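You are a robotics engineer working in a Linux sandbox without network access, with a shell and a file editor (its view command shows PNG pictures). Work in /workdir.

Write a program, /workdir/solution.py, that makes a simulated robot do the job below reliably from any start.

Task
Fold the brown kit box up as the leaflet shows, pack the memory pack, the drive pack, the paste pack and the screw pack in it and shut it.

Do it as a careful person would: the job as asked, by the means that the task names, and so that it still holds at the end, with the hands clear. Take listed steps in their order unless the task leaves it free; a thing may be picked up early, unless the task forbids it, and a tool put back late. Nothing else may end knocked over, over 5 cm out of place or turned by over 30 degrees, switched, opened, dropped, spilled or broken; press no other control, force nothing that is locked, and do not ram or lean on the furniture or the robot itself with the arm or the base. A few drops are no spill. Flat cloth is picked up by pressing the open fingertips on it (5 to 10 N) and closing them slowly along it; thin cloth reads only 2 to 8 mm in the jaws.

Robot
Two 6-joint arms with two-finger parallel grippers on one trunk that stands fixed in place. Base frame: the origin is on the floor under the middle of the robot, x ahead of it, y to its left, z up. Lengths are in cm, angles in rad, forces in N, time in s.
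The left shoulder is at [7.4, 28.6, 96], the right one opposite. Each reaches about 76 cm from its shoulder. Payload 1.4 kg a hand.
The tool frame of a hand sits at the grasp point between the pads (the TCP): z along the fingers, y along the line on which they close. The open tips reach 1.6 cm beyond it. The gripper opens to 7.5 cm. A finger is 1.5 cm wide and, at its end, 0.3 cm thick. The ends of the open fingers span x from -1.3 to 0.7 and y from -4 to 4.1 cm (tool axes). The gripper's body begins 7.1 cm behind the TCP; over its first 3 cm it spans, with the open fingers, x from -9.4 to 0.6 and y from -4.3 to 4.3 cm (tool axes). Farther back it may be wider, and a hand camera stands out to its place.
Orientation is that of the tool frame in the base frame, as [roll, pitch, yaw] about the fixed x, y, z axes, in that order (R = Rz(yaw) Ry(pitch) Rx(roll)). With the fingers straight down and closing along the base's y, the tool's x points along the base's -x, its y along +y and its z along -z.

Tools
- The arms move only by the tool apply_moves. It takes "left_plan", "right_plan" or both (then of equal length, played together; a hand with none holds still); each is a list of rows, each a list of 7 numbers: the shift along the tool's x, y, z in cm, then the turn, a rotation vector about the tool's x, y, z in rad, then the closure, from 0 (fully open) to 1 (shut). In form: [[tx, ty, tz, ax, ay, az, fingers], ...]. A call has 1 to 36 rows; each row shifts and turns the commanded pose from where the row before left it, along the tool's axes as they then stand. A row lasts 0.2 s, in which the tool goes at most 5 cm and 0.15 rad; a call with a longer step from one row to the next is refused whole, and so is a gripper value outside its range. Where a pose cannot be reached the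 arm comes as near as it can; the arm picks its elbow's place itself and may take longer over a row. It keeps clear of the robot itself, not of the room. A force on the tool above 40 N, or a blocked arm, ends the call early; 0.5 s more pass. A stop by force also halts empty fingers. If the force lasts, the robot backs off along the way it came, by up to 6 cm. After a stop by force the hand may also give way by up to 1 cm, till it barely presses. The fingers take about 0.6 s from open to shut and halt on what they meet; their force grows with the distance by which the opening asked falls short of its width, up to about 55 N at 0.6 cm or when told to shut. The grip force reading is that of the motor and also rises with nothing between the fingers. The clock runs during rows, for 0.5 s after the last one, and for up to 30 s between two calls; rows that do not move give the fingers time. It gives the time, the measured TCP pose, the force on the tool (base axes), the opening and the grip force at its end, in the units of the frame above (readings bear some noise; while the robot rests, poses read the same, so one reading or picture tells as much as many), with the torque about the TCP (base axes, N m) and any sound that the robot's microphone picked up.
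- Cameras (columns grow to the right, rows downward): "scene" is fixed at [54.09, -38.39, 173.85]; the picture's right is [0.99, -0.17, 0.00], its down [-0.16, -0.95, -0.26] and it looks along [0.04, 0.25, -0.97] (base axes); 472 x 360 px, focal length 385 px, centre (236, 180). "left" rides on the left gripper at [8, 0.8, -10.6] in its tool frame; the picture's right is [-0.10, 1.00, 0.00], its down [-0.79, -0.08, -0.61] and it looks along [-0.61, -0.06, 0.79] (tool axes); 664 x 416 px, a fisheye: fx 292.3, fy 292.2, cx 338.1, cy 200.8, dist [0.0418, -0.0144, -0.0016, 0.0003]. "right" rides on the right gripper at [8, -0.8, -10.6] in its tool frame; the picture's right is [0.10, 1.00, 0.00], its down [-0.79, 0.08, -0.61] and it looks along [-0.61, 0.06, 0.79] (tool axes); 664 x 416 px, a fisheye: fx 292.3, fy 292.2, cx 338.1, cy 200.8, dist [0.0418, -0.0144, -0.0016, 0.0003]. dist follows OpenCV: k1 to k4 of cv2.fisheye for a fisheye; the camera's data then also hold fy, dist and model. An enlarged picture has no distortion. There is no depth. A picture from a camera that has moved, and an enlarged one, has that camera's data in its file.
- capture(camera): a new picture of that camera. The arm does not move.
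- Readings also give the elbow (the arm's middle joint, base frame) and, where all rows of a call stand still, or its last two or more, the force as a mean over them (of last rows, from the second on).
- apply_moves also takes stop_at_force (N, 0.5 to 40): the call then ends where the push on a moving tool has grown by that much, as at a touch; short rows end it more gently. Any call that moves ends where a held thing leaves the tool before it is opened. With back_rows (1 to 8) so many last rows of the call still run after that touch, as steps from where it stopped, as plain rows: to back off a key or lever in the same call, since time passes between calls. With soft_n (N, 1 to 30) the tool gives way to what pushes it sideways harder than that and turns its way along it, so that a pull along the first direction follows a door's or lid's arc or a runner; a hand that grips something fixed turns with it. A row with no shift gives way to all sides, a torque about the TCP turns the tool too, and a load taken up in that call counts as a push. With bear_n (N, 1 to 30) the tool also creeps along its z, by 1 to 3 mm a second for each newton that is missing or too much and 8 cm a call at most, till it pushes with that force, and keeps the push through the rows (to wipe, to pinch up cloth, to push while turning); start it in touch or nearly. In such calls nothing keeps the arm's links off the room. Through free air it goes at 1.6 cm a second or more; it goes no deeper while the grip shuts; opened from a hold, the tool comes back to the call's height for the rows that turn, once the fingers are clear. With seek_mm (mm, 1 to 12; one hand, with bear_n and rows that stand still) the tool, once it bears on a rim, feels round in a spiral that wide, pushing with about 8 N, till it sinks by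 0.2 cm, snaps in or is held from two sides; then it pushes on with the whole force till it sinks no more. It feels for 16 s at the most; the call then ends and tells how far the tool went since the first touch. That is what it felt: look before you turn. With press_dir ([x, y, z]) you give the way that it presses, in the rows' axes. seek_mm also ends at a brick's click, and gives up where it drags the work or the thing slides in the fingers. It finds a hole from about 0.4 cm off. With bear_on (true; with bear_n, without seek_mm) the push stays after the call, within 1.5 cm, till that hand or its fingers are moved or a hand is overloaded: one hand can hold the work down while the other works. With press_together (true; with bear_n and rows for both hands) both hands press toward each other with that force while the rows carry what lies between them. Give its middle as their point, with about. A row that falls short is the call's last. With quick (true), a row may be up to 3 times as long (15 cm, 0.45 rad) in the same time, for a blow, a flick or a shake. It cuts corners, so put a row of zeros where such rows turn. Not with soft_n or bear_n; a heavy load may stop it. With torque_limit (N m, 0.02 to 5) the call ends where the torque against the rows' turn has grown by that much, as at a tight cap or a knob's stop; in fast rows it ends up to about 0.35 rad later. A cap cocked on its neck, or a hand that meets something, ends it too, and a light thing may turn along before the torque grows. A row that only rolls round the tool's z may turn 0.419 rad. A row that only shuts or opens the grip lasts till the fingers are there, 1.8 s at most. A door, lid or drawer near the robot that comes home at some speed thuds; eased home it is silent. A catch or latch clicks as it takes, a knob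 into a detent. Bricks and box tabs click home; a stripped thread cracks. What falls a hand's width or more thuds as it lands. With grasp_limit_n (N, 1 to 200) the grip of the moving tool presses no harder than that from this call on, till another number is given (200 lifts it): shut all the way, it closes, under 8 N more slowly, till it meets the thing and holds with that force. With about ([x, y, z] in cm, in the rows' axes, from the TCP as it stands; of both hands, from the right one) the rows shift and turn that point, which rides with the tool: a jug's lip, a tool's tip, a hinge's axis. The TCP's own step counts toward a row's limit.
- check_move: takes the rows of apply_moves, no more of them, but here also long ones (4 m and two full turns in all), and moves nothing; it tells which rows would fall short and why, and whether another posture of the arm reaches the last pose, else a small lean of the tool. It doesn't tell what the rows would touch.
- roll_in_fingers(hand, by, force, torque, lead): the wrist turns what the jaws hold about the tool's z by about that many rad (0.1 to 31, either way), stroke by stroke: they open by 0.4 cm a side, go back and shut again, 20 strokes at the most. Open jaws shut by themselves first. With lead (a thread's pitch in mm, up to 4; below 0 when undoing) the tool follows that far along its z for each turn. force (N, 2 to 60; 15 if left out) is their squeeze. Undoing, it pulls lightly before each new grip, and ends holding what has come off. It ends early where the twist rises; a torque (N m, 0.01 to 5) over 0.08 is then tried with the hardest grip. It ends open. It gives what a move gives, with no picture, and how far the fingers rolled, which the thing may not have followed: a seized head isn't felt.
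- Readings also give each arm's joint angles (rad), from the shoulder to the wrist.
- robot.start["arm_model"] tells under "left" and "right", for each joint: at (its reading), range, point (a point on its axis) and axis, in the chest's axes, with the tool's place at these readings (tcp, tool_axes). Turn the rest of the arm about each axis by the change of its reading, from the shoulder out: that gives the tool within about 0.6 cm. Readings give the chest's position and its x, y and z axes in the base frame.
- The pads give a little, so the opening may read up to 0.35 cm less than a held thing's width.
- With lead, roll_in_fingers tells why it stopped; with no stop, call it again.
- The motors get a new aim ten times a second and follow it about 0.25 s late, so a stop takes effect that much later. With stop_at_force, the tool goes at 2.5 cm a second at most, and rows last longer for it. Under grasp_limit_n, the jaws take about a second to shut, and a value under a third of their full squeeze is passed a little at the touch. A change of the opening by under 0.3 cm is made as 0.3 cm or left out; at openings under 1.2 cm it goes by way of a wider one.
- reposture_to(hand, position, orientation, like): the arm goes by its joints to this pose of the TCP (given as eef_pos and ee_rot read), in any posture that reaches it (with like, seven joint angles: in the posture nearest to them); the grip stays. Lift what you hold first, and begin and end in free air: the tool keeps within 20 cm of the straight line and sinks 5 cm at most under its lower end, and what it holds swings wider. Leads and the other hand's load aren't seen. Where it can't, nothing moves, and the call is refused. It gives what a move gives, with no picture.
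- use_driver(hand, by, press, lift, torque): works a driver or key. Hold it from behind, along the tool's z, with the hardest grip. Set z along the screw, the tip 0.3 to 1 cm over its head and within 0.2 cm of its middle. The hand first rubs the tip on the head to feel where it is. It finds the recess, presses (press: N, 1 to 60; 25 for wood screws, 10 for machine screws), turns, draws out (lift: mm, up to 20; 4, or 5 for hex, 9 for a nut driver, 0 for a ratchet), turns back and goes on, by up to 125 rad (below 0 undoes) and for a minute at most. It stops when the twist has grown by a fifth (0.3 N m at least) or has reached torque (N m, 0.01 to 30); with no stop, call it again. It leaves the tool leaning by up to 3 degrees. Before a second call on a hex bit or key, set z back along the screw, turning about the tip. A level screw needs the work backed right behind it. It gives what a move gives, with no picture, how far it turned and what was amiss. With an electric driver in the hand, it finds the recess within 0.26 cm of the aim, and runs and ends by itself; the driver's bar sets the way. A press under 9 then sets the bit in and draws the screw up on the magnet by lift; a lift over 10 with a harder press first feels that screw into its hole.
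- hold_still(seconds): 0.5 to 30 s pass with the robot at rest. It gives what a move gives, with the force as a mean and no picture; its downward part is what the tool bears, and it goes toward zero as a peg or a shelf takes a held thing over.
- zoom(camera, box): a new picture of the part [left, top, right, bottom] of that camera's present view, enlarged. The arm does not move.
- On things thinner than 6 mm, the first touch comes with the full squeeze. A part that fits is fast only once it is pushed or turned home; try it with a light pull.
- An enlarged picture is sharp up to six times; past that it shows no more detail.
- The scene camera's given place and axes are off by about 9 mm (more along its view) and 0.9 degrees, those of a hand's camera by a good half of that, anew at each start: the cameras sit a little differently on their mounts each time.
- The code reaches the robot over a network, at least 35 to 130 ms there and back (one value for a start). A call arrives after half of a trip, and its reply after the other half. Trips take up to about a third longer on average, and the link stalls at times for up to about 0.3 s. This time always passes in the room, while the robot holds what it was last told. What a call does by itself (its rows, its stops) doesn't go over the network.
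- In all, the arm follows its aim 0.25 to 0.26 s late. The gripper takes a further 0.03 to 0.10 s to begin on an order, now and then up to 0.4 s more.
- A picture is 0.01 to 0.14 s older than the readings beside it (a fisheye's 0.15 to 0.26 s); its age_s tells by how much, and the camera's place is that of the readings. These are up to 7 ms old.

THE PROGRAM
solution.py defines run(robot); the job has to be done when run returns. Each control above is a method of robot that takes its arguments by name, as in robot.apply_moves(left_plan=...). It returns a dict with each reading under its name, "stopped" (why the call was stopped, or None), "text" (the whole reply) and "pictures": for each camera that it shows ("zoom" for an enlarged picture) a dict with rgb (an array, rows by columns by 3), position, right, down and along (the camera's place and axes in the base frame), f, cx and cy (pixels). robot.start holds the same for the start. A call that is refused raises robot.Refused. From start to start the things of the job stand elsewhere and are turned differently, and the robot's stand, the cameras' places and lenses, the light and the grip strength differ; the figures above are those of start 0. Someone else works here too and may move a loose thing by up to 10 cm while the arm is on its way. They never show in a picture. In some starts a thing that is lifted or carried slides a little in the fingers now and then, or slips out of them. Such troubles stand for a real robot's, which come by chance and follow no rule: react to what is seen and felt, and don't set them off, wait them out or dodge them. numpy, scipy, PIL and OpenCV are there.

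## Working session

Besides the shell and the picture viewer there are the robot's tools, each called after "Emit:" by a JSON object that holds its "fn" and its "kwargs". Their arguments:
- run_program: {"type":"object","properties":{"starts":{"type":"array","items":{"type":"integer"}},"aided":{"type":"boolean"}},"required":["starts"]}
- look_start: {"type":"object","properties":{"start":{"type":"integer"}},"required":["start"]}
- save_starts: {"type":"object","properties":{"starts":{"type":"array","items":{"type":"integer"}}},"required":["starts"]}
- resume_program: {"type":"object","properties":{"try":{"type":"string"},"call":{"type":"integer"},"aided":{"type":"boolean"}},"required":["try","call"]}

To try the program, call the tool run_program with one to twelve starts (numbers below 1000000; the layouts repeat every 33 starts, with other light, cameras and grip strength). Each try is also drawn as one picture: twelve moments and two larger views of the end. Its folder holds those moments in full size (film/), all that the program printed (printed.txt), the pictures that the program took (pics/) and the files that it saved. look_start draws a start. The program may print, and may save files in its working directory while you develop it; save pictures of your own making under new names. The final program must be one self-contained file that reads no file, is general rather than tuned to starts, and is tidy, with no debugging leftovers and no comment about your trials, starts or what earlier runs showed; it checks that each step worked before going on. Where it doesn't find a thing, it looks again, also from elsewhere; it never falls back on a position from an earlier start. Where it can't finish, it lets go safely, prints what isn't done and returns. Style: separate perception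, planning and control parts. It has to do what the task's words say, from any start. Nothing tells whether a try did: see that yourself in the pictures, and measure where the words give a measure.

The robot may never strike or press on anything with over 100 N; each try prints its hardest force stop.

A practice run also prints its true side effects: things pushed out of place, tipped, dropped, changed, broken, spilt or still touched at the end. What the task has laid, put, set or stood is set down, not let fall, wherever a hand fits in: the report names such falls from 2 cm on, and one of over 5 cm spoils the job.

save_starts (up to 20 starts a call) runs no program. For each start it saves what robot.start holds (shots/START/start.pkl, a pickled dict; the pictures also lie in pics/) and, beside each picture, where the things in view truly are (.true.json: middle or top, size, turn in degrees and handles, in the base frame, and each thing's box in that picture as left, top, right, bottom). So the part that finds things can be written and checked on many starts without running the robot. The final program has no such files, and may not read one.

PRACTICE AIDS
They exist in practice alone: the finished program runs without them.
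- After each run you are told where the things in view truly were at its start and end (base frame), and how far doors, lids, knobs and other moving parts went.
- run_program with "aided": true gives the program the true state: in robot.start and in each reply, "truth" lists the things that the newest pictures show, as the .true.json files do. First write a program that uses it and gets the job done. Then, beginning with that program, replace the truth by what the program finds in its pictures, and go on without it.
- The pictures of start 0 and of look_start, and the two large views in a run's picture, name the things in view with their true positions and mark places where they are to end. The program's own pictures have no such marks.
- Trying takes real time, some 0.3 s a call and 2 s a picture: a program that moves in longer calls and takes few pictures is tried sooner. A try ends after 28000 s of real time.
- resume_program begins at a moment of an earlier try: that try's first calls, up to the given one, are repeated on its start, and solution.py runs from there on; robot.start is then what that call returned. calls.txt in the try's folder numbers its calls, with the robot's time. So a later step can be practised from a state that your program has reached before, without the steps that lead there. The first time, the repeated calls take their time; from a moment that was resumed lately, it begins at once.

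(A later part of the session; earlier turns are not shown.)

View /workdir/runs/079_start76/film.png

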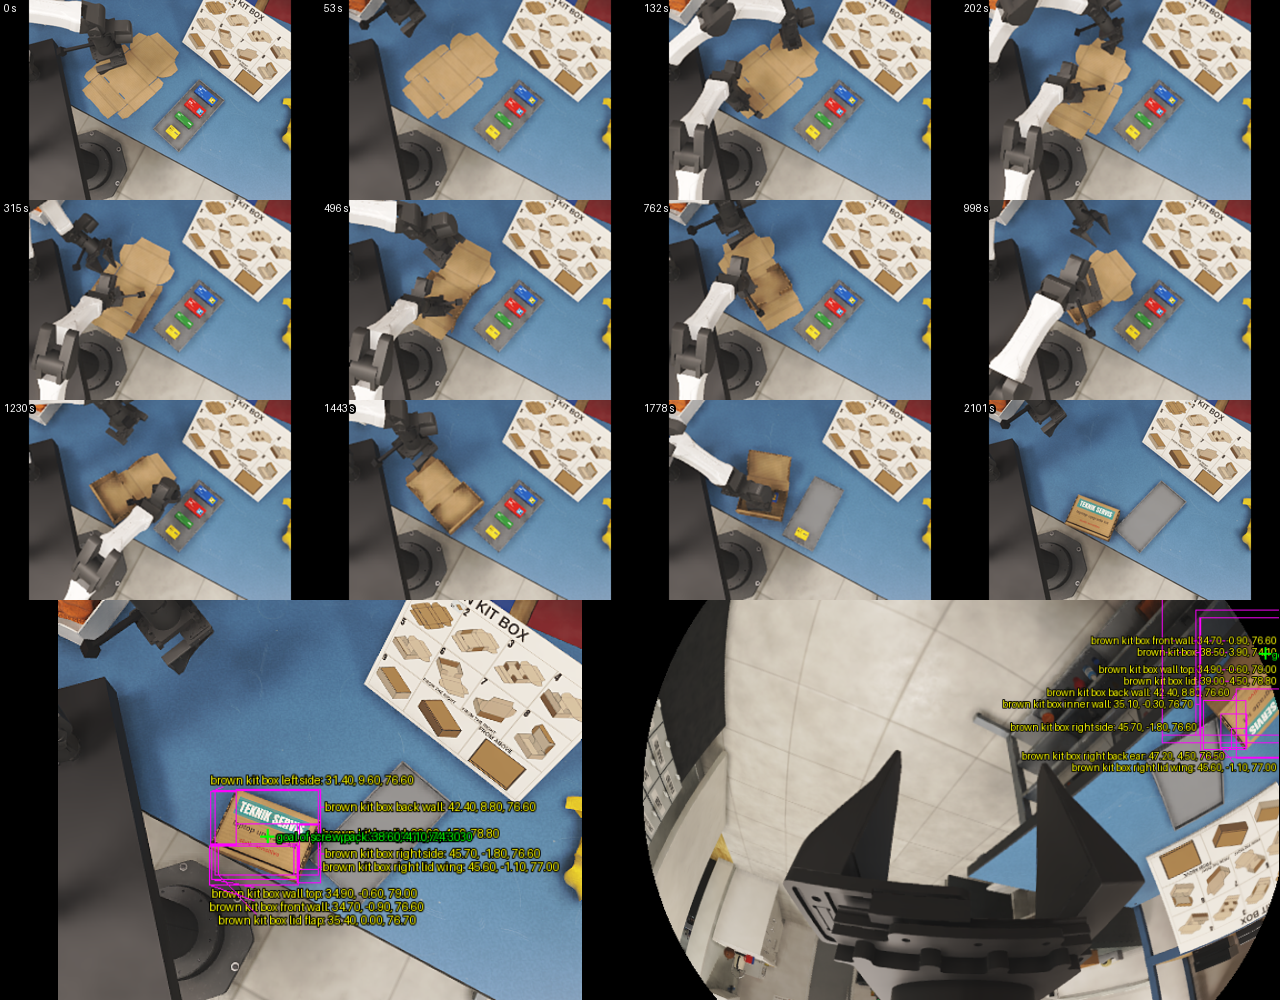

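View /workdir/runs/079_start82/film.png

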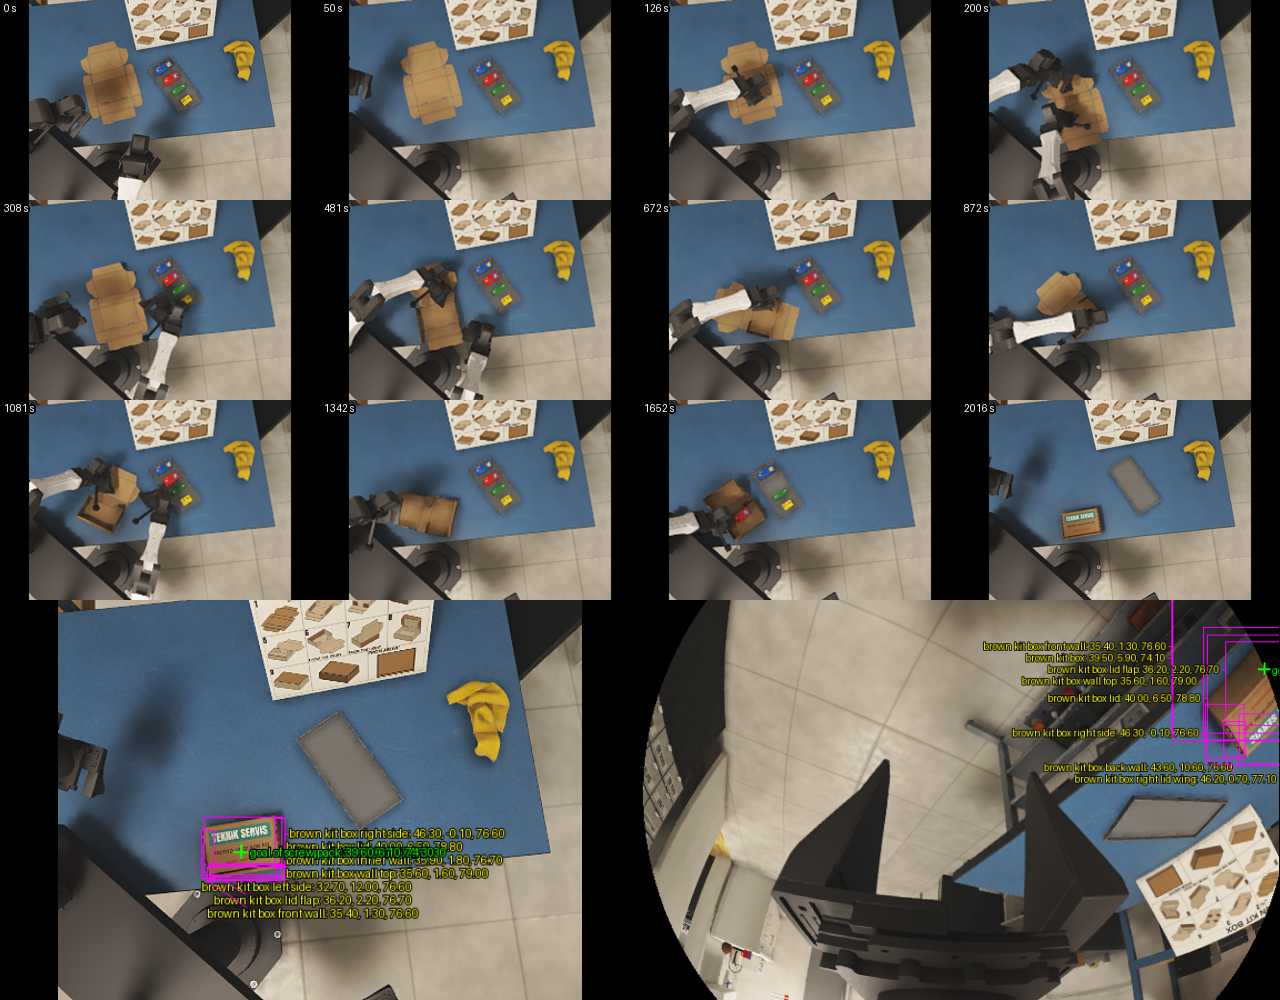

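```bash
cd /workdir; sed -n 158,472p src/30_perception.py
```

```text
def pivot(view):
    return spot(view.arm.pose_at(view.q), [0, 0, TIP]) if view.arm else view.eye


FIXED = 1e-6


def loose_folds(angles):
    """The creases whose angles are measured: not those locked or hidden, nor the back wall's while it is fresh."""
    if lid_down(angles):
        return ["back", "lid"]
    locked = TUCKED if angles["top"] == TUCKED["top"] else ()
    return [name for name in HINGES if name not in locked and (name != "back" or angles[name])]


def fit(views, guess, reaches, box_spread, angle_spread, view_spread):
    """Draws the model's edges onto those in the pictures, searching ever fewer pixels across them.

    The box's pose, its loose folds and each camera's pose may stray by their spreads. Gives the fitted
    sighting, and for each view its camera's shift and turn with how firmly these are fixed.
    """
    loose = loose_folds(guess.angles)
    spread = np.r_[box_spread * np.array([1, 1, 0.05]), [angle_spread if name in loose else FIXED for name in HINGES],
                   np.tile(np.repeat(view_spread, 3), len(views))]
    own, x, moved = 3 + len(HINGES), np.zeros(len(spread)), [copy.copy(view) for view in views]
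    pivots = [pivot(view) for view in views]

    def sighting(x):
        return Sighting(guess.box @ pose([x[0], x[1], 0], rz(x[2])),
                        {name: guess.angles[name] + change * (name in loose) for name, change in zip(HINGES, x[3:own])})

    for reach in reaches:
        poses, rows, misses, weights = panel_poses(sighting(x)), [], [], []
        slopes = np.array([(panel_poses(sighting(x + step)) - poses) / 1e-4 if free else 0 * poses
                           for step, free in zip(1e-4 * np.eye(len(x))[:own], spread > 1e-5)])
        for n, view in enumerate(moved):
            twist = x[own + 6 * n:own + 6 * n + 6]
            view.pose = pose(pivots[n] + twist[:3], turn(twist[3:])) @ pose(-pivots[n]) @ views[n].pose
            edges = visible_edges(view, poses)
            response, known = edge_response(view, edges, reach + 1)
            best = 1 + np.where(known, response - 0.15 * np.linspace(-1, 1, 2 * reach + 3) ** 2, -1)[:, 1:-1].argmax(1)
            before, peak, after = (response[np.arange(len(best)), best + k] for k in (-1, 0, 1))
            misses.append(best - reach - 1
                          + np.clip((after - before) / np.maximum(4 * peak - 2 * before - 2 * after, 1e-3), -0.5, 0.5))
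            weights.append(known[np.arange(len(best)), best] * np.clip(3 * (peak - 0.35), 0, 1) * np.where(edges.rim,
                                                                                                           1, 0.6))
            pull = np.stack([((view.project(edges.point + d) - edges.pixel) * edges.normal).sum(1)
                             for d in np.eye(3) / 100], 1) * 100
            row = np.zeros((len(pull), len(x)))
            row[:, :own] = (spot(slopes[:, edges.panel], edges.flat) * pull).sum(-1).T
            row[:, own + 6 * n:own + 6 * n + 6] = -np.c_[pull, np.cross(edges.point - pivots[n], pull)]
            rows.append(row)
        rows, misses, weights = np.vstack(rows) * spread, np.concatenate(misses), np.concatenate(weights) / 4
        step = 0 * x
        for scale in np.geomspace(max(reach, 3), 1 + reach / 8, 5):
            weighted = rows.T * weights / (1 + ((misses - rows @ step) / scale) ** 2) ** 2
            firmness = weighted @ rows
            step = np.linalg.solve(firmness + np.eye(len(x)), weighted @ misses - x / spread)
        x = x + step * spread
    firmness = firmness / np.outer(spread, spread)
    return sighting(x), [(view.pose, firmness[k:k + 6, k:k + 6]) for view, k in zip(moved, range(own, len(x), 6))]


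CELL = 0.5
GRID = np.stack(np.meshgrid(np.arange(0, 100, CELL), np.arange(-70, 80, CELL), [TABLE], indexing="ij"), -1)[:, :, 0]
TABLE_MIDDLE = np.array([45, 0, TABLE])


def on_table(eye, points):
    return eye + (points - eye) * ((eye[2] - TABLE) / (eye[2] - points[..., 2]))[..., None]


def locate(views, guess, yaws, within):
    """The pose at which the card's outline, folded as guessed, best covers the brown in the pictures."""
    plans = [view.at((view.card * 1.0 - view.table - 0.3 * (1 - view.known)), GRID[::2, ::2]) for view in views]
    plans, corner = [np.pad(plan, 30) for plan in plans], GRID[0, 0]
    far = norm(GRID[::2, ::2] - guess.box[:3, 3]) > within
    best = (-np.inf, None)
    for yaw in yaws:
        poses, cover = panel_poses(guess._replace(box=guess.box @ pose(R=rz(yaw)))), 0
        for view, plan in zip(views, plans):
            shape = np.zeros((61, 61), np.float32)
            for T, name in zip(poses, NAMES):
                outline = on_table(view.eye,
                                   apply(T, np.pad(PANELS[name].outline, ((0, 0), (0, 1))))) - guess.box[:3, 3]
                cv2.fillPoly(shape, [np.int32((outline[:, 1::-1] + 30) * 16)], 1, shift=4)
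            cover = cover + cv2.matchTemplate(plan, shape, cv2.TM_CCORR)
        cell = np.unravel_index(np.where(far, -np.inf, cover).argmax(), cover.shape)
        if cover[cell] > best[0]:
            best = (cover[cell], pose(corner + [*cell, 0], guess.box[:3, :3] @ rz(yaw)))
    return guess._replace(box=best[1])


def scan(views, sighting, name):
    """The sighting with this crease at the angle that suits the pictures best."""
    angles = np.arange(0.1, 112, 1.5) if name in ("back", "lid", "front") else np.arange(-32 * (name in EARS), 112,
                                                                                         4) + 0.1
    options = [sighting._replace(angles={**sighting.angles, name: a}) for a in (sighting.angles[name], *angles)]
    scores = np.array([panel_scores(views, option)[0].sum() for option in options])
    scores[0] += 2
    return options[scores.argmax()]


CALIBRATED = (0.1, 0.004)


def refine(views, guess):
    """Fits the box from a guess, and seeks the angle of each panel that does not show where it should."""
    found = fit(views, guess, (22, 14, 8, 5), 2, 2, CALIBRATED)[0]
    for name in loose_folds(guess.angles):
        score, count = panel_scores(views, found)[:, [NAMES.index(member) for member in family(name)]]
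        if score[0] < 0.2 * count[0] + 1 and score.sum() < 0.3 * count.sum() + 1:
            found = fit(views, scan(views, found, name), (5,), 0.5, 2, CALIBRATED)[0]
    return fit(views, found, (6, 4, 3), 0.5, 3, CALIBRATED)[0]


def track(views, guesses):
    """The sighting that suits the pictures best, and how well; a box that is far from its guessed place is sought."""
    def best(options):
        return max(((agreement(views, found), found) for found in options), key=lambda option: option[0])

    rough = best(fit(views, guess, (22, 14, 8, 5), 2, 5, CALIBRATED)[0] for guess in guesses)
    if rough[0] < 0.22:
        sought = [locate(views, locate(views, guess, rad(np.arange(-60, 61, 6)), 20), rad(np.arange(-6, 7, 2)), 5)
                  for guess in guesses]
        rough = best([rough[1]] + [fit(views, guess, (22, 14, 8, 5), 2, 5, CALIBRATED)[0] for guess in sought])
    return best([refine(views, rough[1])])


# ======================================================================== perception: the arms' errors

ERROR_SPREAD = np.r_[0.012, 0.018, 0.012, [0.04] * 3, 1.2, 0.5, 0.4, [0.4] * 3, [0.007] * 3]
UNCALIBRATED = (1.5, 0.05)
Fix = namedtuple("Fix", "view camera weights score")
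Fix.__doc__ = "A camera's pose in the blank's frame, a matrix that weighs a shift and turn from it, and its score."


def resect(view, box, spread):
    """Finds from the flat blank at this pose where the camera stood; None if the picture does not show it there."""
    guess = Sighting(box, FLAT)
    own = copy.copy(view)
    own.pose = box @ inv(locate([view], guess, rad(np.arange(-9, 10, 3)), 8).box) @ view.pose
    (own.pose, firmness), = fit([own], guess, (24, 16, 10, 6, 4, 3), FIXED, FIXED, spread)[1]
    doubt = np.linalg.inv(firmness + 1e-3 * np.eye(6)) + np.diag(np.repeat([0.07, 0.003], 3) ** 2)
    fix = Fix(view, inv(box) @ own.pose, np.linalg.cholesky(np.linalg.inv(doubt)).T, agreement([own], guess))
    return fix if fix.score > 0.25 else None


def find_flat(views):
    """The flat blank's pose and the fixes of the views that show it. Only its edges tell which way round it lies."""
    options = []
    for yaws in rad(np.arange(0, 360, 5)).reshape(4, -1):
        box = locate(views, Sighting(pose(TABLE_MIDDLE), FLAT), yaws, 50).box
        options.append((box, [fix for view in views for fix in [resect(view, box, UNCALIBRATED)] if fix]))
    return max(options, key=lambda option: sum(fix.score - 0.2 for fix in option[1]))


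def adjust(fixes, arms, box):
    """Sets the arms' errors so that the cameras stand where they were found from the blank; gives the blank's pose."""
    def unpack(x):
        return box @ pose([x[0], x[1], 0], rz(x[2])), dict(zip(SIDES, x[3:].reshape(2, -1) * ERROR_SPREAD))

    def misses(x):
        blank, errors = unpack(x)
        rows = [x[:3] / 5, x[3:]]
        for view, camera, weights, _ in fixes:
            D = view.placed(errors[view.arm.side]) @ inv(blank @ camera)
            rows.append(weights @ np.r_[spot(D, tips[view]) - tips[view], turn_vec(D[:3, :3])])
        return np.concatenate(rows)

    tips = {fix.view: pivot(fix.view) for fix in fixes}
    start = np.concatenate([np.zeros(3)] + [arms[side].errors / ERROR_SPREAD for side in SIDES])
    blank, errors = unpack(least_squares(misses, start, loss="soft_l1", f_scale=2, max_nfev=12).x)
    for side in SIDES:
        arms[side].errors = errors[side]
    for view in tips:
        view.pose = view.placed(view.arm.errors)
    return blank


# ======================================================================== perception: the packs and the table

def pack_colour(view, name):
    """How much each pixel has the pack's colour, from 0 to 1."""
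    def above(layer, least, span=0.4):
        return np.clip((layer - least) / span, 0, 1)

    warm, tint = view.warm, view.tint
    if name == "drive":
        return (0.35 * above(-warm, 0.05, 0.3) + 0.65 * above(-warm, 0.08 - view.table_warm, 0.3)) * above(-tint, -0.7,
                                                                                                           0.3)
    if name == "memory":
        return above(-tint, 0.1) * above(warm, 0.1)
    return above(tint, 0.3) * (above(warm, 0.35) if name == "screw" else above(-warm, -0.75))


def block_outline(size):
    """Points round the top of a block, and the level way out from each."""
    points, outs = [], []
    for axis, sign in itertools.product((0, 1), (1, -1)):
        along = np.linspace(-1, 1, int(size[1 - axis] / 0.8) + 2) * (size[1 - axis] / 2 - 0.4)
        points.append(np.eye(3)[axis] * sign * size[axis] / 2 + np.outer(along, np.eye(3)[1 - axis]) + size[2] / 2 * UP)
        outs.append(np.tile(np.eye(3)[axis] * sign, (len(along), 1)))
    return np.vstack(points), np.vstack(outs)


def outline_match(view, colour, size, poses, band):
    """How well the colour ends, within this band, at a block's outline at each pose, and how sharp its edges are."""
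    top, outs = block_outline(size)
    top, outs = apply(poses, top), outs @ np.swapaxes(poses[:, :3, :3], 1, 2)
    foot = top - (((view.eye - top) * outs).sum(-1) > 0)[..., None] * size[2] * poses[:, None, :3, 2]
    ends = [sum(view.at(colour, edge - off * outs) - view.at(colour, edge + off * outs)
                for off in (0.3 * band, band)) / 2
            for edge in (top, foot)]
    contrast = np.sqrt(view.at(view.contrast, top) @ [1, 0, 1])
    return np.maximum(*ends).mean(1), (contrast / (contrast + 0.05) + 0.3 * ends[1]).mean(1)


def colour_patches(view, colour, size, around, within):
    """Middles of the patches of the colour that might be the pack or a part of it."""
    axis = np.arange(-within - 5, within + 5, 0.25)
    plane = np.stack(np.meshgrid(axis, axis, [0], indexing="ij"), -1)[:, :, 0] + around
    _, _, stats, middles = cv2.connectedComponentsWithStats(opened(view.at(colour, plane) > 0.55, 3))
    share = stats[:, cv2.CC_STAT_AREA] / 16 / (size[0] * size[1])
    return [plane[0, 0] + [*middle[::-1] / 4, 0] for middle in middles[(share > 0.3) & (share < 3)]]


def find_pack(views, name, guess, within):
    """The pack's pose near the guess, or None. Near and steep views count more; a far place must match better."""
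    size, colours = PACKS[name], [pack_colour(view, name) for view in views]

    def search(T, shifts, turns, band):
        steps = np.array(list(itertools.product(shifts, shifts, rad(turns))))
        poses = T @ pose(steps * [1, 1, 0], rz(steps[:, 2]))
        matches, sharp = np.swapaxes([outline_match(view, colour, size, poses, band)
                                      for view, colour in zip(views, colours)], 0, 1)
        sights = np.array([view.eye - T[:3, 3] for view in views])
        weights = matches.max(1).clip(0.01) ** 2 * sights[:, 2] / norm(sights) ** 2
        best = (weights @ (matches + (band < 0.6) * sharp)).argmax()
        return matches[:, best].max(), poses[best]

    if not views:
        return None
    middles, found = [guess[:3, 3]], []
    for view, colour in zip(views, colours):
        for middle in colour_patches(view, colour, size, guess[:3, 3], within):
            if norm(middle - guess[:3, 3]) < within + 2 and norm(middle - middles).min() > 1.2:
                middles.append(middle)
    for middle, turned in [(middles[0], 20)] + [(middle, 90) for middle in middles]:
        T = search(pose(middle, guess[:3, :3]), np.linspace(-1.8, 1.8, 7), np.arange(-turned, turned + 1, 10), 0.9)[1]
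        match, T = search(T, np.linspace(-0.9, 0.9, 11), np.arange(-9, 10, 3), 0.5)
        T = search(T, np.linspace(-0.21, 0.21, 7), np.arange(-3, 4), 0.3)[1]
        far, angle = gap(T, guess)
        if far < within:
            found.append((match - min(0.2, 0.06 * far + 0.2 * angle), T))
    match, T = max(found, key=lambda option: option[0], default=(0, None))
    return T if match > 0.22 else None


def tray_under(packs):
    """The tray's pose from the packs that lie on it in a row."""
    ranks = [list(PACKS).index(name) - 1.5 for name in packs]
    along, middle = np.polyfit(ranks, [T[:2, 3] for T in packs.values()], 1)
    return pose([*middle, TABLE], rz(np.arctan2(along[1], along[0]) - np.pi / 2))


def find_tray(views, guess):
    """The pose near the guess at which the tray's outline best parts tray from table, or None."""
    step, reach = 0.25, 33
    axis = np.arange(-reach, reach + step, step)
    plane = apply(guess, np.stack(np.meshgrid(axis, axis, [TRAY[2] / 2], indexing="ij"), -1)[:, :, 0])
    plans = [view.at(1.0 - 2 * (view.table | view.card), plane) for view in views]
    plan = sum(plans) / np.maximum(sum(np.abs(plans)), 1)
    near, best = np.abs(axis) <= 18.5, (0.55, None)
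    for yaw in rad(np.arange(-45, 45.1, 1.5)):
        flat = np.stack(np.meshgrid(axis[near], axis[near], indexing="ij"), -1) @ rz(yaw)[:2, :2]
        depth = (TRAY[:2] / 2 - np.abs(flat)).min(-1)
        shape = np.sign(depth) * (np.abs(depth) < 1.5)
        match = cv2.matchTemplate(np.float32(plan), np.float32(shape / np.abs(shape).sum()), cv2.TM_CCORR)
        cell = np.array(np.unravel_index(match.argmax(), match.shape))
        if match.max() > best[0]:
            best = (match.max(), guess @ pose([*(cell - (len(match) - 1) / 2) * step, 0], rz(yaw)))
    return best[1]


def convex_cells(cells):
    mask = np.zeros(GRID.shape[:2], np.uint8)
    return cv2.fillConvexPoly(mask, cv2.convexHull(np.int32(cells[:, ::-1])), 1) > 0


def map_table(views, box, tray):
    """Which cells of the grid the table covers, which of them are bare, and points on what stands about.

    What lies beyond the table as seen from the robot counts as standing there, up to where a camera saw past it.
    """
    def seen_bare(points):
        bare = np.zeros(points.shape[:-1], bool)
        for view in views:
            ground = on_table(view.eye, points)
            steep = (points[..., 2] < view.eye[2] - 3) & (unit(view.eye - ground)[..., 2] > 0.4)
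            bare |= steep & (view.at(opened(view.table, 3), ground) > 0.9)
        return bare

    blank = ndimage.binary_dilation(panel_at(apply(inv(box), GRID)) >= 0, iterations=2)
    on_tray = block_distance(np.abs(apply(inv(tray), GRID)[..., :2]) - TRAY[:2] / 2) < 1.5
    bare = ndimage.binary_opening(seen_bare(GRID) | blank, iterations=2)
    parts = ndimage.label(bare)[0]
    bare = parts == np.bincount(parts[blank & bare]).argmax()
    cells, robot = np.argwhere(bare | on_tray), -GRID[0, 0, :2] / CELL
    table = convex_cells(np.argwhere(bare))
    beyond = convex_cells(np.vstack([cells, robot + 4 * (cells - robot)])) & (GRID[..., 0] > BODY_FRONT)
    taken = ndimage.binary_opening(beyond & ~bare & ~on_tray, iterations=3)
    points = GRID[::4, ::4, None] + np.outer(np.arange(1, 30, 2), UP)
    solid = taken[::4, ::4, None] & (np.cumsum(seen_bare(points.reshape(-1, 15, 3)), 1) == 0).reshape(points.shape[:-1])
    return table, taken, points[solid & ~ndimage.binary_erosion(solid, border_value=1)]
```

Emit:
{"fn": "run_program", "kwargs": {"starts": [72]}}

```text
start 72: the program ran to its end; ended at 1931 s after 1079 calls; force stops 0; side effects: none; picture: runs/080_start72/film.png
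truly, at the start (base frame, cm): brown kit box middle [51.1, 23.6, 74.1], turned -104.0 degrees; memory pack middle [43.8, -7.6, 75.2], turned -19.0 degrees; brown kit box inside top [51.3, 23.5, 74.3], turned -104.0 degrees; drive pack middle [46.1, -1.0, 75.2], turned -19.0 degrees; paste pack middle [41.6, -14.2, 75.3], turned -19.0 degrees; screw pack middle [39.4, -20.6, 75.3], turned -19.0 degrees; brown kit box right front ear middle [39.8, 14.5, 74.1], turned to -0.0 degrees (shut 90.0, open 0.0); brown kit box inner wall middle [37.5, 27.0, 74.1], turned to -0.0 degrees (shut 90.0, open 0.0); brown kit box wall top middle [40.1, 26.3, 74.1], turned to -0.0 degrees (shut 90.0, open 0.0); goods tray middle [42.7, -10.9, 74.6], turned -19.0 degrees; brown kit box front wall middle [42.8, 25.6, 74.1], turned to -0.0 degrees (shut 90.0, open 0.0); brown kit box right side middle [48.3, 12.4, 74.1], turned to 0.0 degrees (shut 90.0, open 0.0); brown kit box right back ear middle [56.6, 10.3, 74.1], turned to 0.0 degrees (shut 90.0, open 0.0); brown kit box left front ear middle [45.4, 36.9, 74.1], turned to -0.0 degrees (shut 90.0, open 0.0); brown kit box back wall middle [59.4, 21.5, 74.1], turned to -0.0 degrees (shut 90.0, open 0.0); brown kit box left side middle [53.9, 34.8, 74.1], turned to 0.0 degrees (shut 90.0, open 0.0)
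truly, at the end (base frame, cm): brown kit box middle [38.4, 18.2, 74.1], turned -48.0 degrees; memory pack middle [40.6, 19.3, 75.1], turned -48.0 degrees; brown kit box inside top [38.5, 18.3, 74.3], turned -48.0 degrees; drive pack middle [40.8, 19.0, 76.8], turned -47.0 degrees; paste pack middle [37.0, 15.9, 75.2], turned -48.0 degrees; screw pack middle [37.1, 16.2, 77.0], turned -48.0 degrees; brown kit box left lid wing middle [33.0, 24.7, 77.3], turned to 97.8 degrees (shut 90.0, open 0.0); brown kit box left side middle [32.2, 25.0, 76.6], turned to 90.3 degrees (shut 90.0, open 0.0); brown kit box lid middle [38.9, 18.7, 79.0], turned to 91.9 degrees (shut 90.0, open 0.0); brown kit box back wall middle [43.0, 22.4, 76.6], turned to 87.3 degrees (shut 90.0, open 0.0); brown kit box wall top middle [34.0, 14.3, 79.0], turned to 81.8 degrees (shut 90.0, open 0.0); brown kit box lid flap middle [34.6, 14.8, 77.1], turned to 87.6 degrees (shut 90.0, open 0.0); brown kit box inner wall middle [34.3, 14.5, 76.7], turned to 97.3 degrees (shut 90.0, open 0.0); brown kit box front wall middle [33.8, 14.0, 76.6], turned to 89.5 degrees (shut 90.0, open 0.0); brown kit box right back ear middle [47.0, 17.3, 76.5], turned to 89.4 degrees (shut 90.0, open 0.0); brown kit box right lid wing middle [44.4, 12.2, 77.3], turned to 97.3 degrees (shut 90.0, open 0.0)
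truly, parts that move: brown kit box right front ear turns from 90 (shut) to 0 (open) degrees: -0 at the start, -31.5 to 154 on the way, 89.6 at the end; brown kit box inner wall turns from 90 (shut) to 0 (open) degrees: -0 at the start, -0 to 108.6 on the way, 97.3 at the end; brown kit box wall top turns from 90 (shut) to 0 (open) degrees: -0 at the start, -0.1 to 97.6 on the way, 81.8 at the end; brown kit box front wall turns from 90 (shut) to 0 (open) degrees: -0 at the start, -0 to 90.7 on the way, 89.5 at the end; brown kit box right side turns from 90 (shut) to 0 (open) degrees: 0 at the start, 0 to 147.5 on the way, 90.1 at the end; brown kit box right back ear turns from 90 (shut) to 0 (open) degrees: 0 at the start, -31.5 to 153 on the way, 89.4 at the end; brown kit box left front ear turns from 90 (shut) to 0 (open) degrees: -0 at the start, -22.6 to 152.7 on the way, 89.6 at the end; brown kit box back wall turns from 90 (shut) to 0 (open) degrees: -0 at the start, -2 to 87.3 on the way, 87.3 at the end
The box is folded, packed and shut.
```

```bash
cd /workdir; sed -n 1,12p runs/080_start72/log.txt | cut -c1-150; grep -n -v "MEM\|  \. " runs/080_start72/log.txt | head -12 | cut -c1-150; cat src/47_moving.py; sed -n 1,219p src/40_planning.py; cat x/st.py | head -30
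```

```text
MEM call 0 peak 139 now 140 ['find_blank', 'park', 'travel', 'move', 'follow', 'send']
MEM call 4 peak 171 now 147 ['do', 'survey', 'measure', 'chart', 'find_packs', 'close_up']
MEM call 17 peak 185 now 186 ['survey', 'measure', 'travel', 'move', 'follow', 'send']
MEM call 23 peak 202 now 202 ['survey', 'measure', 'travel', 'move', 'follow', 'send']
MEM call 29 peak 219 now 219 ['measure', 'park', 'travel', 'move', 'follow', 'send']
MEM call 36 peak 235 now 235 ['survey', 'measure', 'travel', 'move', 'follow', 'send']
MEM call 42 peak 253 now 253 ['survey', 'measure', 'travel', 'move', 'follow', 'send']
MEM call 48 peak 270 now 270 ['survey', 'measure', 'travel', 'move', 'follow', 'send']
MEM call 54 peak 305 now 286 ['do', 'survey', 'measure', 'chart', 'find_packs', 'close_up']
survey 19 views; gauge 0.0,0.0,0.0 box 50.4,23.4,-104.1 ['screw', 'paste', 'memory', 'drive'] real=123
  . check57 111/188 d 0.1,-0.1,0.1
# state 57 call 57
10:survey 19 views; gauge 0.0,0.0,0.0 box 50.4,23.4,-104.1 ['screw', 'paste', 'memory', 'drive'] real=123
12:# state 57 call 57
13:move 34.0,20.0,-42.0 via 34.0,20.0,-42.0 press {'l': [-6.0, 14.0], 'r': [7.0, -14.0]}
17: look70 0.49 [34.3,20.5,-54.6] 
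18:TASK lift the lid left cost 1.9 z 0.2,-0.1,-1.0o hold 6.0,-3.5,-15.3 t=144 real=171
27: look89 0.48 [34.1,20.5,-53.8] lid=9 sideL=3 wingL=3
28:# state 89 call 89
29:TASK fold lid to 66 left cost 1.5 z 0.8,0.0,-0.6o hold 3.0,-0.0,-8.0 t=174 real=209
42: look115 0.47 [34.1,20.5,-53.8] lid=24 sideL=3 wingL=3
43:# state 115 call 115
44:TASK fold sideL to 88 left cost 1.9 z 0.7,0.0,-0.7o hold 0.0,0.0,-9.1 t=210 real=249
59: look147 0.45 [35.1,20.0,-54.6] lid=19 sideL=31 wingL=2 sideR=3


# ======================================================================== planning: moving the box

DRAG_SPOTS = {"floor": [(0, 0), (-5, 0), (5, 0), (0, -4), (0, 4), (-6.5, -4), (6.5, -4), (-6.5, 4), (6.5, 4)],
              "front": [(-7, -8.6), (0, -8.6), (7, -8.6)], "inner": [(-6.5, -14), (0, -14), (6.5, -14)],
              "back": [(-7, 8.6), (0, 8.6), (7, 8.6)], "lid": [(-6.5, 14), (6.5, 14), (0, 15), (-6.5, 20), (6.5, 20)]}
DRAG_PRESS = 9.0
STATIONS = np.array([pose([x, y, TABLE], rz(rad(yaw))) for x in range(26, 49, 2) for y in range(-4, 29, 2)
                     for yaw in range(-112, 36, 7)])
STRAYS = [(0.7, 0.7, 0.03), (-0.7, 0.7, -0.03), (0.7, -0.7, -0.03), (-0.7, -0.7, 0.03)]


def course(start, target, step=4.0):
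    """Poses of the box on its way."""
    far, angle = gap(start, target)
    shares = np.linspace(0, 1, int(max(far, 27 * angle) / step) + 3)
    return pose(start[:3, 3] + np.outer(shares, target[:3, 3] - start[:3, 3]),
                rz(heading(start) + shares * wrap(heading(target) - heading(start))))


def usable(room, arm, ways, cost, groups, most):
    """Of each group of ways, the best few that the arm can follow without touching anything."""
    found = np.flatnonzero(reachable(arm.side, ways.pose).all(1))
    least = slack(arm, picked(ways, found)).min(1)
    found, cost = found[least > 0.07], (cost[found] + 4 * np.maximum(0, 0.3 - least))[least > 0.07]
    chosen = np.concatenate([np.zeros(0, int)] + [
        thinned(np.flatnonzero(groups[found] == g)[np.argsort(cost[groups[found] == g])], most)
        for g in set(groups[found])])
    if len(chosen):
        own = picked(ways, found[chosen])
        chosen = chosen[room.margin(arm, arm.joints_for(own.pose), own.width).min(1) > 0.6]
    return found[chosen], cost[chosen]


def drag_plan(rig, room, target):
    """Fingertips press on the flat blank and slide it: one to shift it, two far apart to turn it as well."""
    flat = [name for name in DRAG_SPOTS if frames(room.angles)[name][2, 2] > np.cos(rad(4))]
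    spots = np.array([[*at, CARD] for name in flat for at in DRAG_SPOTS[name]])
    boxes, turned = course(room.box, target), pointing(*TURNS[TURNS[:, 0] > 50].T)
    which = np.repeat(np.arange(len(spots)), len(turned))
    R = np.tile(turned, (len(spots), 1, 1))[:, None]
    places = np.swapaxes(apply(boxes, spots), 0, 1)[which]
    ways = touch(R, fingertip(R), places, 0, DRAG_PRESS * (0.45 * unit(np.gradient(places, axis=1)) - UP))
    card = standing(room.angles)
    clear = np.ones(len(R), bool)
    for k in (0, -1) if len(card) else ():
        centres = apply(inv(boxes[k]) @ ways.pose[:, k], on_hand(HAND_BALLS, 0))
        clear &= (cKDTree(card).query(centres, distance_upper_bound=5)[0] - HAND_BALLS[:, 4]).min(1) > 0.6
    ways, which = picked(ways, clear), which[clear]
    best = {side: usable(room, rig[side], ways, 1 + ways.pose[:, 0, 2, 2], which, 12) for side in SIDES}
    options = []
    if gap(room.box, target)[1] < rad(4):
        options = [(cost + 0.1 * norm(spots[which[i]]), {side: i}) for side in SIDES for i, cost in zip(*best[side])]
    elif len(best["left"][0]) and len(best["right"][0]):
        (left, left_cost), (right, right_cost) = best["left"], best["right"]
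        keys = [0, len(boxes) // 2, -1]
        own = {side: stop_balls(rig[side], picked(ways, np.ix_(best[side][0], keys)))[:, :, 1] for side in SIDES}
        for n, (i, cost) in enumerate(zip(left, left_cost)):
            between = norm(spots[which[right]] - spots[which[i]])
            guard = np.min([apart(own["right"][:, k], own["left"][n, k]) for k in range(3)], 0)
            total = cost + right_cost + 30 / np.maximum(between, 1) + 0.3 * np.maximum(0, 4 - guard)
            options += [(total[k], {"left": i, "right": right[k]})
                        for k in np.flatnonzero((between > 15) & (guard > 1))]
    if not options:
        return None
    hands = {}
    for side, i in min(options, key=lambda option: option[0])[1].items():
        path = [picked(ways, (i, k)) for k in range(len(boxes))]
        first, last = unloaded(path[0]), unloaded(path[-1])
        hands[side] = {"near": [shifted(first, 1.5 * UP)], "press": [first, first._replace(force=-DRAG_PRESS * UP)],
                       "drag": path, "away": [last._replace(force=-DRAG_PRESS * UP), last, shifted(last, 1.5 * UP)]}
    return hands


def lead_plan(rig, room, target):
    """The jaws take a standing side wall from above and lead the box."""
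    walls = {name: (0, -2, 2) for name in WALLS if room.angles[name] > 70}
    (cost, grips), boxes = wall_grips(room.angles, walls, np.arange(-30, 31, 10)), course(room.box, target)
    ways = stacked([placed(box, grips) for box in boxes])
    options = [(total, side, i) for side in SIDES
               for i, total in zip(*usable(room, rig[side], ways, cost, 0 * cost, 30))]
    if not options:
        return None
    _, side, i = min(options)
    path = [picked(ways, (i, k)) for k in range(len(boxes))]
    shut = [way._replace(width=0.0) for way in path]
    return {side: {"near": [shifted(path[0], 3.5 * UP), path[0]], "grip": shut[:1], "drag": shut,
                   "open": path[-1:], "away": [shifted(path[-1], 3.5 * UP)]}}


def remoteness(A, B):
    far, angle = gap(A, B)
    return far + 15 * angle


def move_plan(rig, room, target):
    """The pose that the box can reach on its way to the target, and named lists of stops for each hand; or None."""
    def clear(start, goal):
        return room.footing(course(start, goal, 1.5)).min() > min(0.4, room.footing(room.box) - 0.3)

    shift, spin = pose(target[:3, 3], room.box[:3, :3]), pose(room.box[:3, 3], target[:3, :3])
    aside = [pose([x, y, 0]) @ room.box for x, y in itertools.product((-8, -4, 0, 4, 8), repeat=2)]
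    detours = STATIONS[room.footing(STATIONS) > 1.5]
    detours = detours[thinned(np.argsort(remoteness(detours, target) + 0.7 * remoteness(detours, room.box)), 40)]
    goals = [target, blend(room.box, target, 0.6), shift, spin, blend(room.box, target, 0.35),
             blend(room.box, shift, 0.5),
             *sorted(aside, key=lambda T: remoteness(T, target))[:12], *detours]
    walled = max(room.angles["sideL"], room.angles["sideR"]) > 70
    for direct, goal in itertools.product((True, False), goals):
        if remoteness(room.box, goal) > (0 if goal is target else 3) and clear(room.box,
                                                                               goal) and clear(goal, target) == direct:
            for plan in (lead_plan, drag_plan) if walled else (drag_plan,):
                hands = plan(rig, room, goal)
                if hands:
                    return goal, hands
    return None


def find_station(room, rate, usual, good, shunned=()):
    """A pose near the usual one at which a step costs little even if the box ends a little off it; and that cost."""
    boxes = STATIONS[room.footing(STATIONS) > 1.0]
    ranks = remoteness(boxes, usual) + 0.2 * remoteness(boxes, room.box) + 3 * np.maximum(0, 2.5 - room.footing(boxes))
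    best, untried = (np.inf, None), np.all([ranks < np.inf] + [remoteness(boxes, box) > 3.5 for box in shunned], 0)
    for count in range(250):
        if best[0] <= good or count > 45 and best[1] is not None or not untried.any():
            break
        box = boxes[np.where(untried, ranks, np.inf).argmin()]
        cost = rate(box)
        untried &= remoteness(boxes, box) > (2.5 if cost < good + 1.5 else 4.5)
        if cost < best[0] - 0.1:
            nearby = [rate(pose([x, y, 0]) @ box @ pose(R=rz(a))) for x, y, a in STRAYS]
            best = min(best, (np.minimum(nearby, cost + 2).mean(), box), key=lambda option: option[0])
    return best


# ======================================================================== planning: room for the arms

Way = namedtuple("Way", "pose width force at", defaults=(OPEN, np.zeros(3), np.array([0, 0, TIP])))
Way.__doc__ = "A stop on a hand's way: pose, opening, the force to exert and its point in the tool frame."


def stacked(ways):
    """One Way of arrays from a list of stops, which become its last index."""
    return Way(*(np.stack(part, np.ndim(ways[0].width)) for part in zip(*ways)))


def picked(ways, index):
    return Way(*(part[index] for part in ways))


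def placed(T, way):
    return way._replace(pose=T @ way.pose, force=rotate(T, way.force))


def shifted(way, shift):
    return way._replace(pose=pose(shift) @ way.pose)


def unloaded(way):
    return way._replace(force=0 * way.force)


def touch(R, at, place, width, force=(0, 0, 0)):
    """The stop at which the tool's point `at` lies on `place`."""
    T = pose(np.asarray(place, float) - rotate(R, at), R)
    zero = np.zeros(T.shape[:-2] + (3,))
    return Way(T, zero[..., 0] + width, zero + force, zero + at)


def pointing(pitch=90, bearing=0, roll=0):
    """Fingers `pitch` degrees below the level toward `bearing`; at roll 0 the camera is underneath."""
    return rz(rad(bearing)) @ ry(rad(pitch)) @ TOOL_AXES @ rz(rad(roll))


def joint_slack(q):
    return np.minimum(np.minimum(q - Q_LOW, Q_HIGH - q).min(-1), 2.95 - q[..., 2])


def body_slack(side, q, width):
    corners = apply(forward(side, q), on_hand(HAND_CORNERS, width))
    return np.where(np.abs(corners[..., 1]) < 47, corners[..., 0], 99).min(-1) - BODY_FRONT


def slack(arm, way):
    """Least margin, about in rad, of the joints to their ends and of the hand to the robot's body."""
    q, stretch = arm.solve(way.pose)
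    told = q + lead(arm.side, q, way)
    return np.min([0.15 * stretch - 0.09, joint_slack(q), joint_slack(told), 0.4 * (told[..., 2] - FORE_BEND - 0.18),
                   0.08 + 0.1 * body_slack(arm.side, q, way.width), 0.08 + 0.1 * body_slack(arm.side, told, way.width),
                   0.08 + 4 * (0.25 - np.abs(told - q).max(-1))], 0)


def balls(arm, q, width):
    """Centres of the balls that cover the whole arm."""
    points, _, T = arm_chain(arm.side, q + arm.errors[:6])
    return np.concatenate([apply(T, on_hand(HAND_BALLS, width)), LINK_SHARES @ points], -2) + arm.errors[6:9]


def stop_balls(arm, way):
    """The balls where the arm stands at these stops and where it is told to go."""
    q = arm.joints_for(way.pose)
    return np.stack([balls(arm, q, way.width), balls(arm, q + lead(arm.side, q, way), way.width)], -3)


def apart(a, b, chosen=slice(None)):
    """The least distance of each posture of one arm from all the postures of the other."""
    guard = GUARD[chosen][:, chosen]
    a, b = a[..., chosen, :].astype(np.float32), b[..., chosen, :].astype(np.float32).reshape(-1, 3)
    squares = (a * a).sum(-1)[..., None] + (b * b).sum(-1) - 2 * (a.reshape(-1, 3) @ b.T).reshape(*a.shape[:-1], len(b))
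    return (np.sqrt(np.maximum(squares, 0)) - np.tile(guard, len(b) // len(guard))).min((-1, -2))


def distance_from(mask):
    return CELL * (ndimage.distance_transform_edt(~mask) - ndimage.distance_transform_edt(mask))


def on_grid(layer, points):
    cells = (points[..., :2] - GRID[0, 0, :2]) / CELL
    return ndimage.map_coordinates(layer, np.moveaxis(cells, -1, 0), order=1, mode="nearest")


class Room:
    """Where the box is, how it is or may be folded, and what else the hands have to keep clear of."""

    def __init__(self):
        self.box, self.angles, self.maybe = None, dict(FLAT), []
        self.table = self.taken = self.tray = self.free = self.inland = None
        self.packs, self.packed = {}, {}
        self.things = self.fixed = np.zeros((0, 3))

    def pack_pose(self, name):
        return self.box @ self.packed[name] if name in self.packed else self.packs[name]

    def on_tray(self):
        return [name for name, T in self.packs.items()
                if (np.abs(spot(inv(self.tray), T[:3, 3])[:2]) < TRAY[:2] / 2).all()]

    def take_stock(self, skip=()):
        """Gathers everything but the box and what is in it."""
        blocks = [(T, block_points(PACKS[name], 1.4)) for name, T in self.packs.items() if name not in skip]
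        blocks += [(self.tray, TRAY_RIM)] * ("tray" not in skip)
        self.things, covered = np.vstack([self.fixed] + [apply(T, points) for T, points in blocks]), self.taken
        for T, points in blocks:
            covered = covered | (np.abs(apply(inv(T), GRID)[..., :2]) < points[:, :2].max(0)).all(-1)
        self.free, self.inland = distance_from(covered), distance_from(~self.table)

    def footing(self, boxes):
        """How far the box at each pose keeps from other things, and its floor from the table's edge."""
        return np.minimum(on_grid(self.free, apply(boxes, card_points(self.angles)[::3])).min(-1),
                          on_grid(self.inland, apply(boxes, PANEL_POINTS["floor"][::4])).min(-1) - 0.5)

    def card(self):
        if self.box is None:
            return np.zeros((0, 3))
        return apply(self.box, np.vstack([standing(angles) for angles in [self.angles, *self.maybe]]))

    def margin(self, arm, q, width):
        """How far the arm keeps from the table and from things that are no part of the job."""
        T = arm.pose_at(q)
        least = apply(T, on_hand(HAND_CORNERS, width))[..., 2].min(-1) - TABLE + 0.5
        centres = balls(arm, q, width)
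        low, high = centres.reshape(-1, 3).min(0) - 7, centres.reshape(-1, 3).max(0) + 7
        near = self.things[((self.things > low) & (self.things < high)).all(1)]
        if len(near):
            squares = (centres * centres).sum(-1)[..., None] + (near * near).sum(-1) - 2 * centres @ near.T
            least = np.minimum(least, (np.sqrt(np.maximum(squares.min(-1), 0)) - BALL_RADII).min(-1))
        return least


def card_margin(way, card):
    return hand_clearance(way.pose, way.width, card).min(-1, initial=9)


def park_way(side, width=OPEN):
    return touch(pointing(80, -20 * MIRROR[side]), [0, 0, TIP], [30, -38 * MIRROR[side], TABLE + 19], width)


def find_route(arm, other, room, start, goal, width):
    """Joint angles through which the arm gets from start to goal without touching anything, or None."""
    card, load = room.card(), arm.load
    around = load is not None and cKDTree(np.vstack([card, room.things]))
    rival = np.vstack([balls(other, other.q, other.width)[None], stop_balls(other, other.goal)])
    ends = arm.pose_at(np.array([start, goal]))
    wanted = np.array([0.15, 1.0, 2.5, 1.5, 1.5, 2.0, 1.5])

    def margins(q):
        T = arm.pose_at(q)
        tips = apply(T, [[0, -width / 2, TIP], [0, width / 2, TIP]])[..., 2].min(-1) - TABLE
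        near = card_margin(Way(T, width), card)
        if load is not None:
            tips = np.minimum(tips, apply(T, load)[..., 2].min(-1) - TABLE)
            near = np.minimum(near, around.query(apply(T, load))[0].min(-1))
        return T, np.stack([joint_slack(q) + 0.1, body_slack(arm.side, q, width), tips, near,
                            room.margin(arm, q, width), apart(balls(arm, q, width), rival),
                            10 * (q[:, 2] - FORE_BEND - 0.25)], -1)

    at_ends = margins(np.array([start, goal]))[1]
    if at_ends[1, 5] < -0.5:
        return None

    def free(*stops):
        q = np.vstack([np.linspace(a, b, int(np.abs(b - a) @ [50, 50, 40, 25, 20, 10] / 2.5) + 3)
                       for a, b in zip(stops, stops[1:])])
        for part in np.array_split(q, len(q) // 24 + 1):
            T, have = margins(part)
            far, angle = gap(T[:, None], ends)
            need = np.minimum(wanted, (at_ends + wanted * ((far + 8 * angle) / 12 - 0.15)[..., None]).min(1))
            if (have < need).any():
                return False
        return True

    def exits(q, T):
        found = [[q]]
        for shift in (4 * UP, -5 * T[:3, 2], 9 * UP, -11 * T[:3, 2], 6 * UP - 6 * T[:3, 2]):
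            out, stretch = arm.solve(pose(np.outer([0.5, 1], shift)) @ T)
            if stretch.min() > 0 and free(q, *out):
                found.append([q, *out])
        return found

    if free(start, goal):
        return [goal]
    outs, ins = exits(start, ends[0]), exits(goal, ends[1])
    for out, into in sorted(itertools.product(outs, ins), key=lambda pair: len(pair[0]) + len(pair[1])):
        if free(out[-1], into[-1]):
            return out[1:] + into[::-1]
    return grow_route(arm.side, outs, ins, free)


def grow_route(side, outs, ins, free):
    """Grows two trees of free joint moves until they meet, then cuts the corners."""
    random = np.random.default_rng(0)
    trees, weights = [outs, ins], np.array([5, 5, 4, 2.5, 2, 1])
    for count in range(500):
        R = pointing(random.uniform(35, 100), random.uniform(-60, 60), random.uniform(-100, 100))
        place = [random.uniform(24, 55), MIRROR[side] * random.uniform(-50, 15), TABLE + random.uniform(8, 32)]
        target, stretch = inverse(side, pose(place, R))
        if stretch < 0 or joint_slack(target) < 0.05:
            continue
        here, there = trees[count % 2], trees[1 - count % 2]
        branch = min(here, key=lambda b: norm((b[-1] - target) * weights))
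        step = branch[-1] + (target - branch[-1]) * min(1, 2.5 / norm((branch[-1] - target) * weights))
        if not free(branch[-1], step):
            continue
        here.append(branch + [step])
        for meet in sorted(there, key=lambda b: norm((b[-1] - step) * weights))[:2]:
            if free(step, meet[-1]):
                path = (here[-1] + meet[::-1])[::-1 if count % 2 else 1]
                for i in range(len(path) - 2, 0, -1):
                    if free(path[i - 1], path[i + 1]):
                        del path[i]
                return path[1:]
    return None
from draw import *
import sol
def load_state(f):
    n,A,truth,gauge,room,scene,tries,h=pickle.load(open(f,'rb'))
    class R(dict): pass
    rig=R()
    for k,d in A.items(): rig[k]=Arm(k); rig[k].__dict__.update(d,goal=Way(*d['goal']))
    r=Room(); r.__dict__.update(room)
    return rig,r,truth
```

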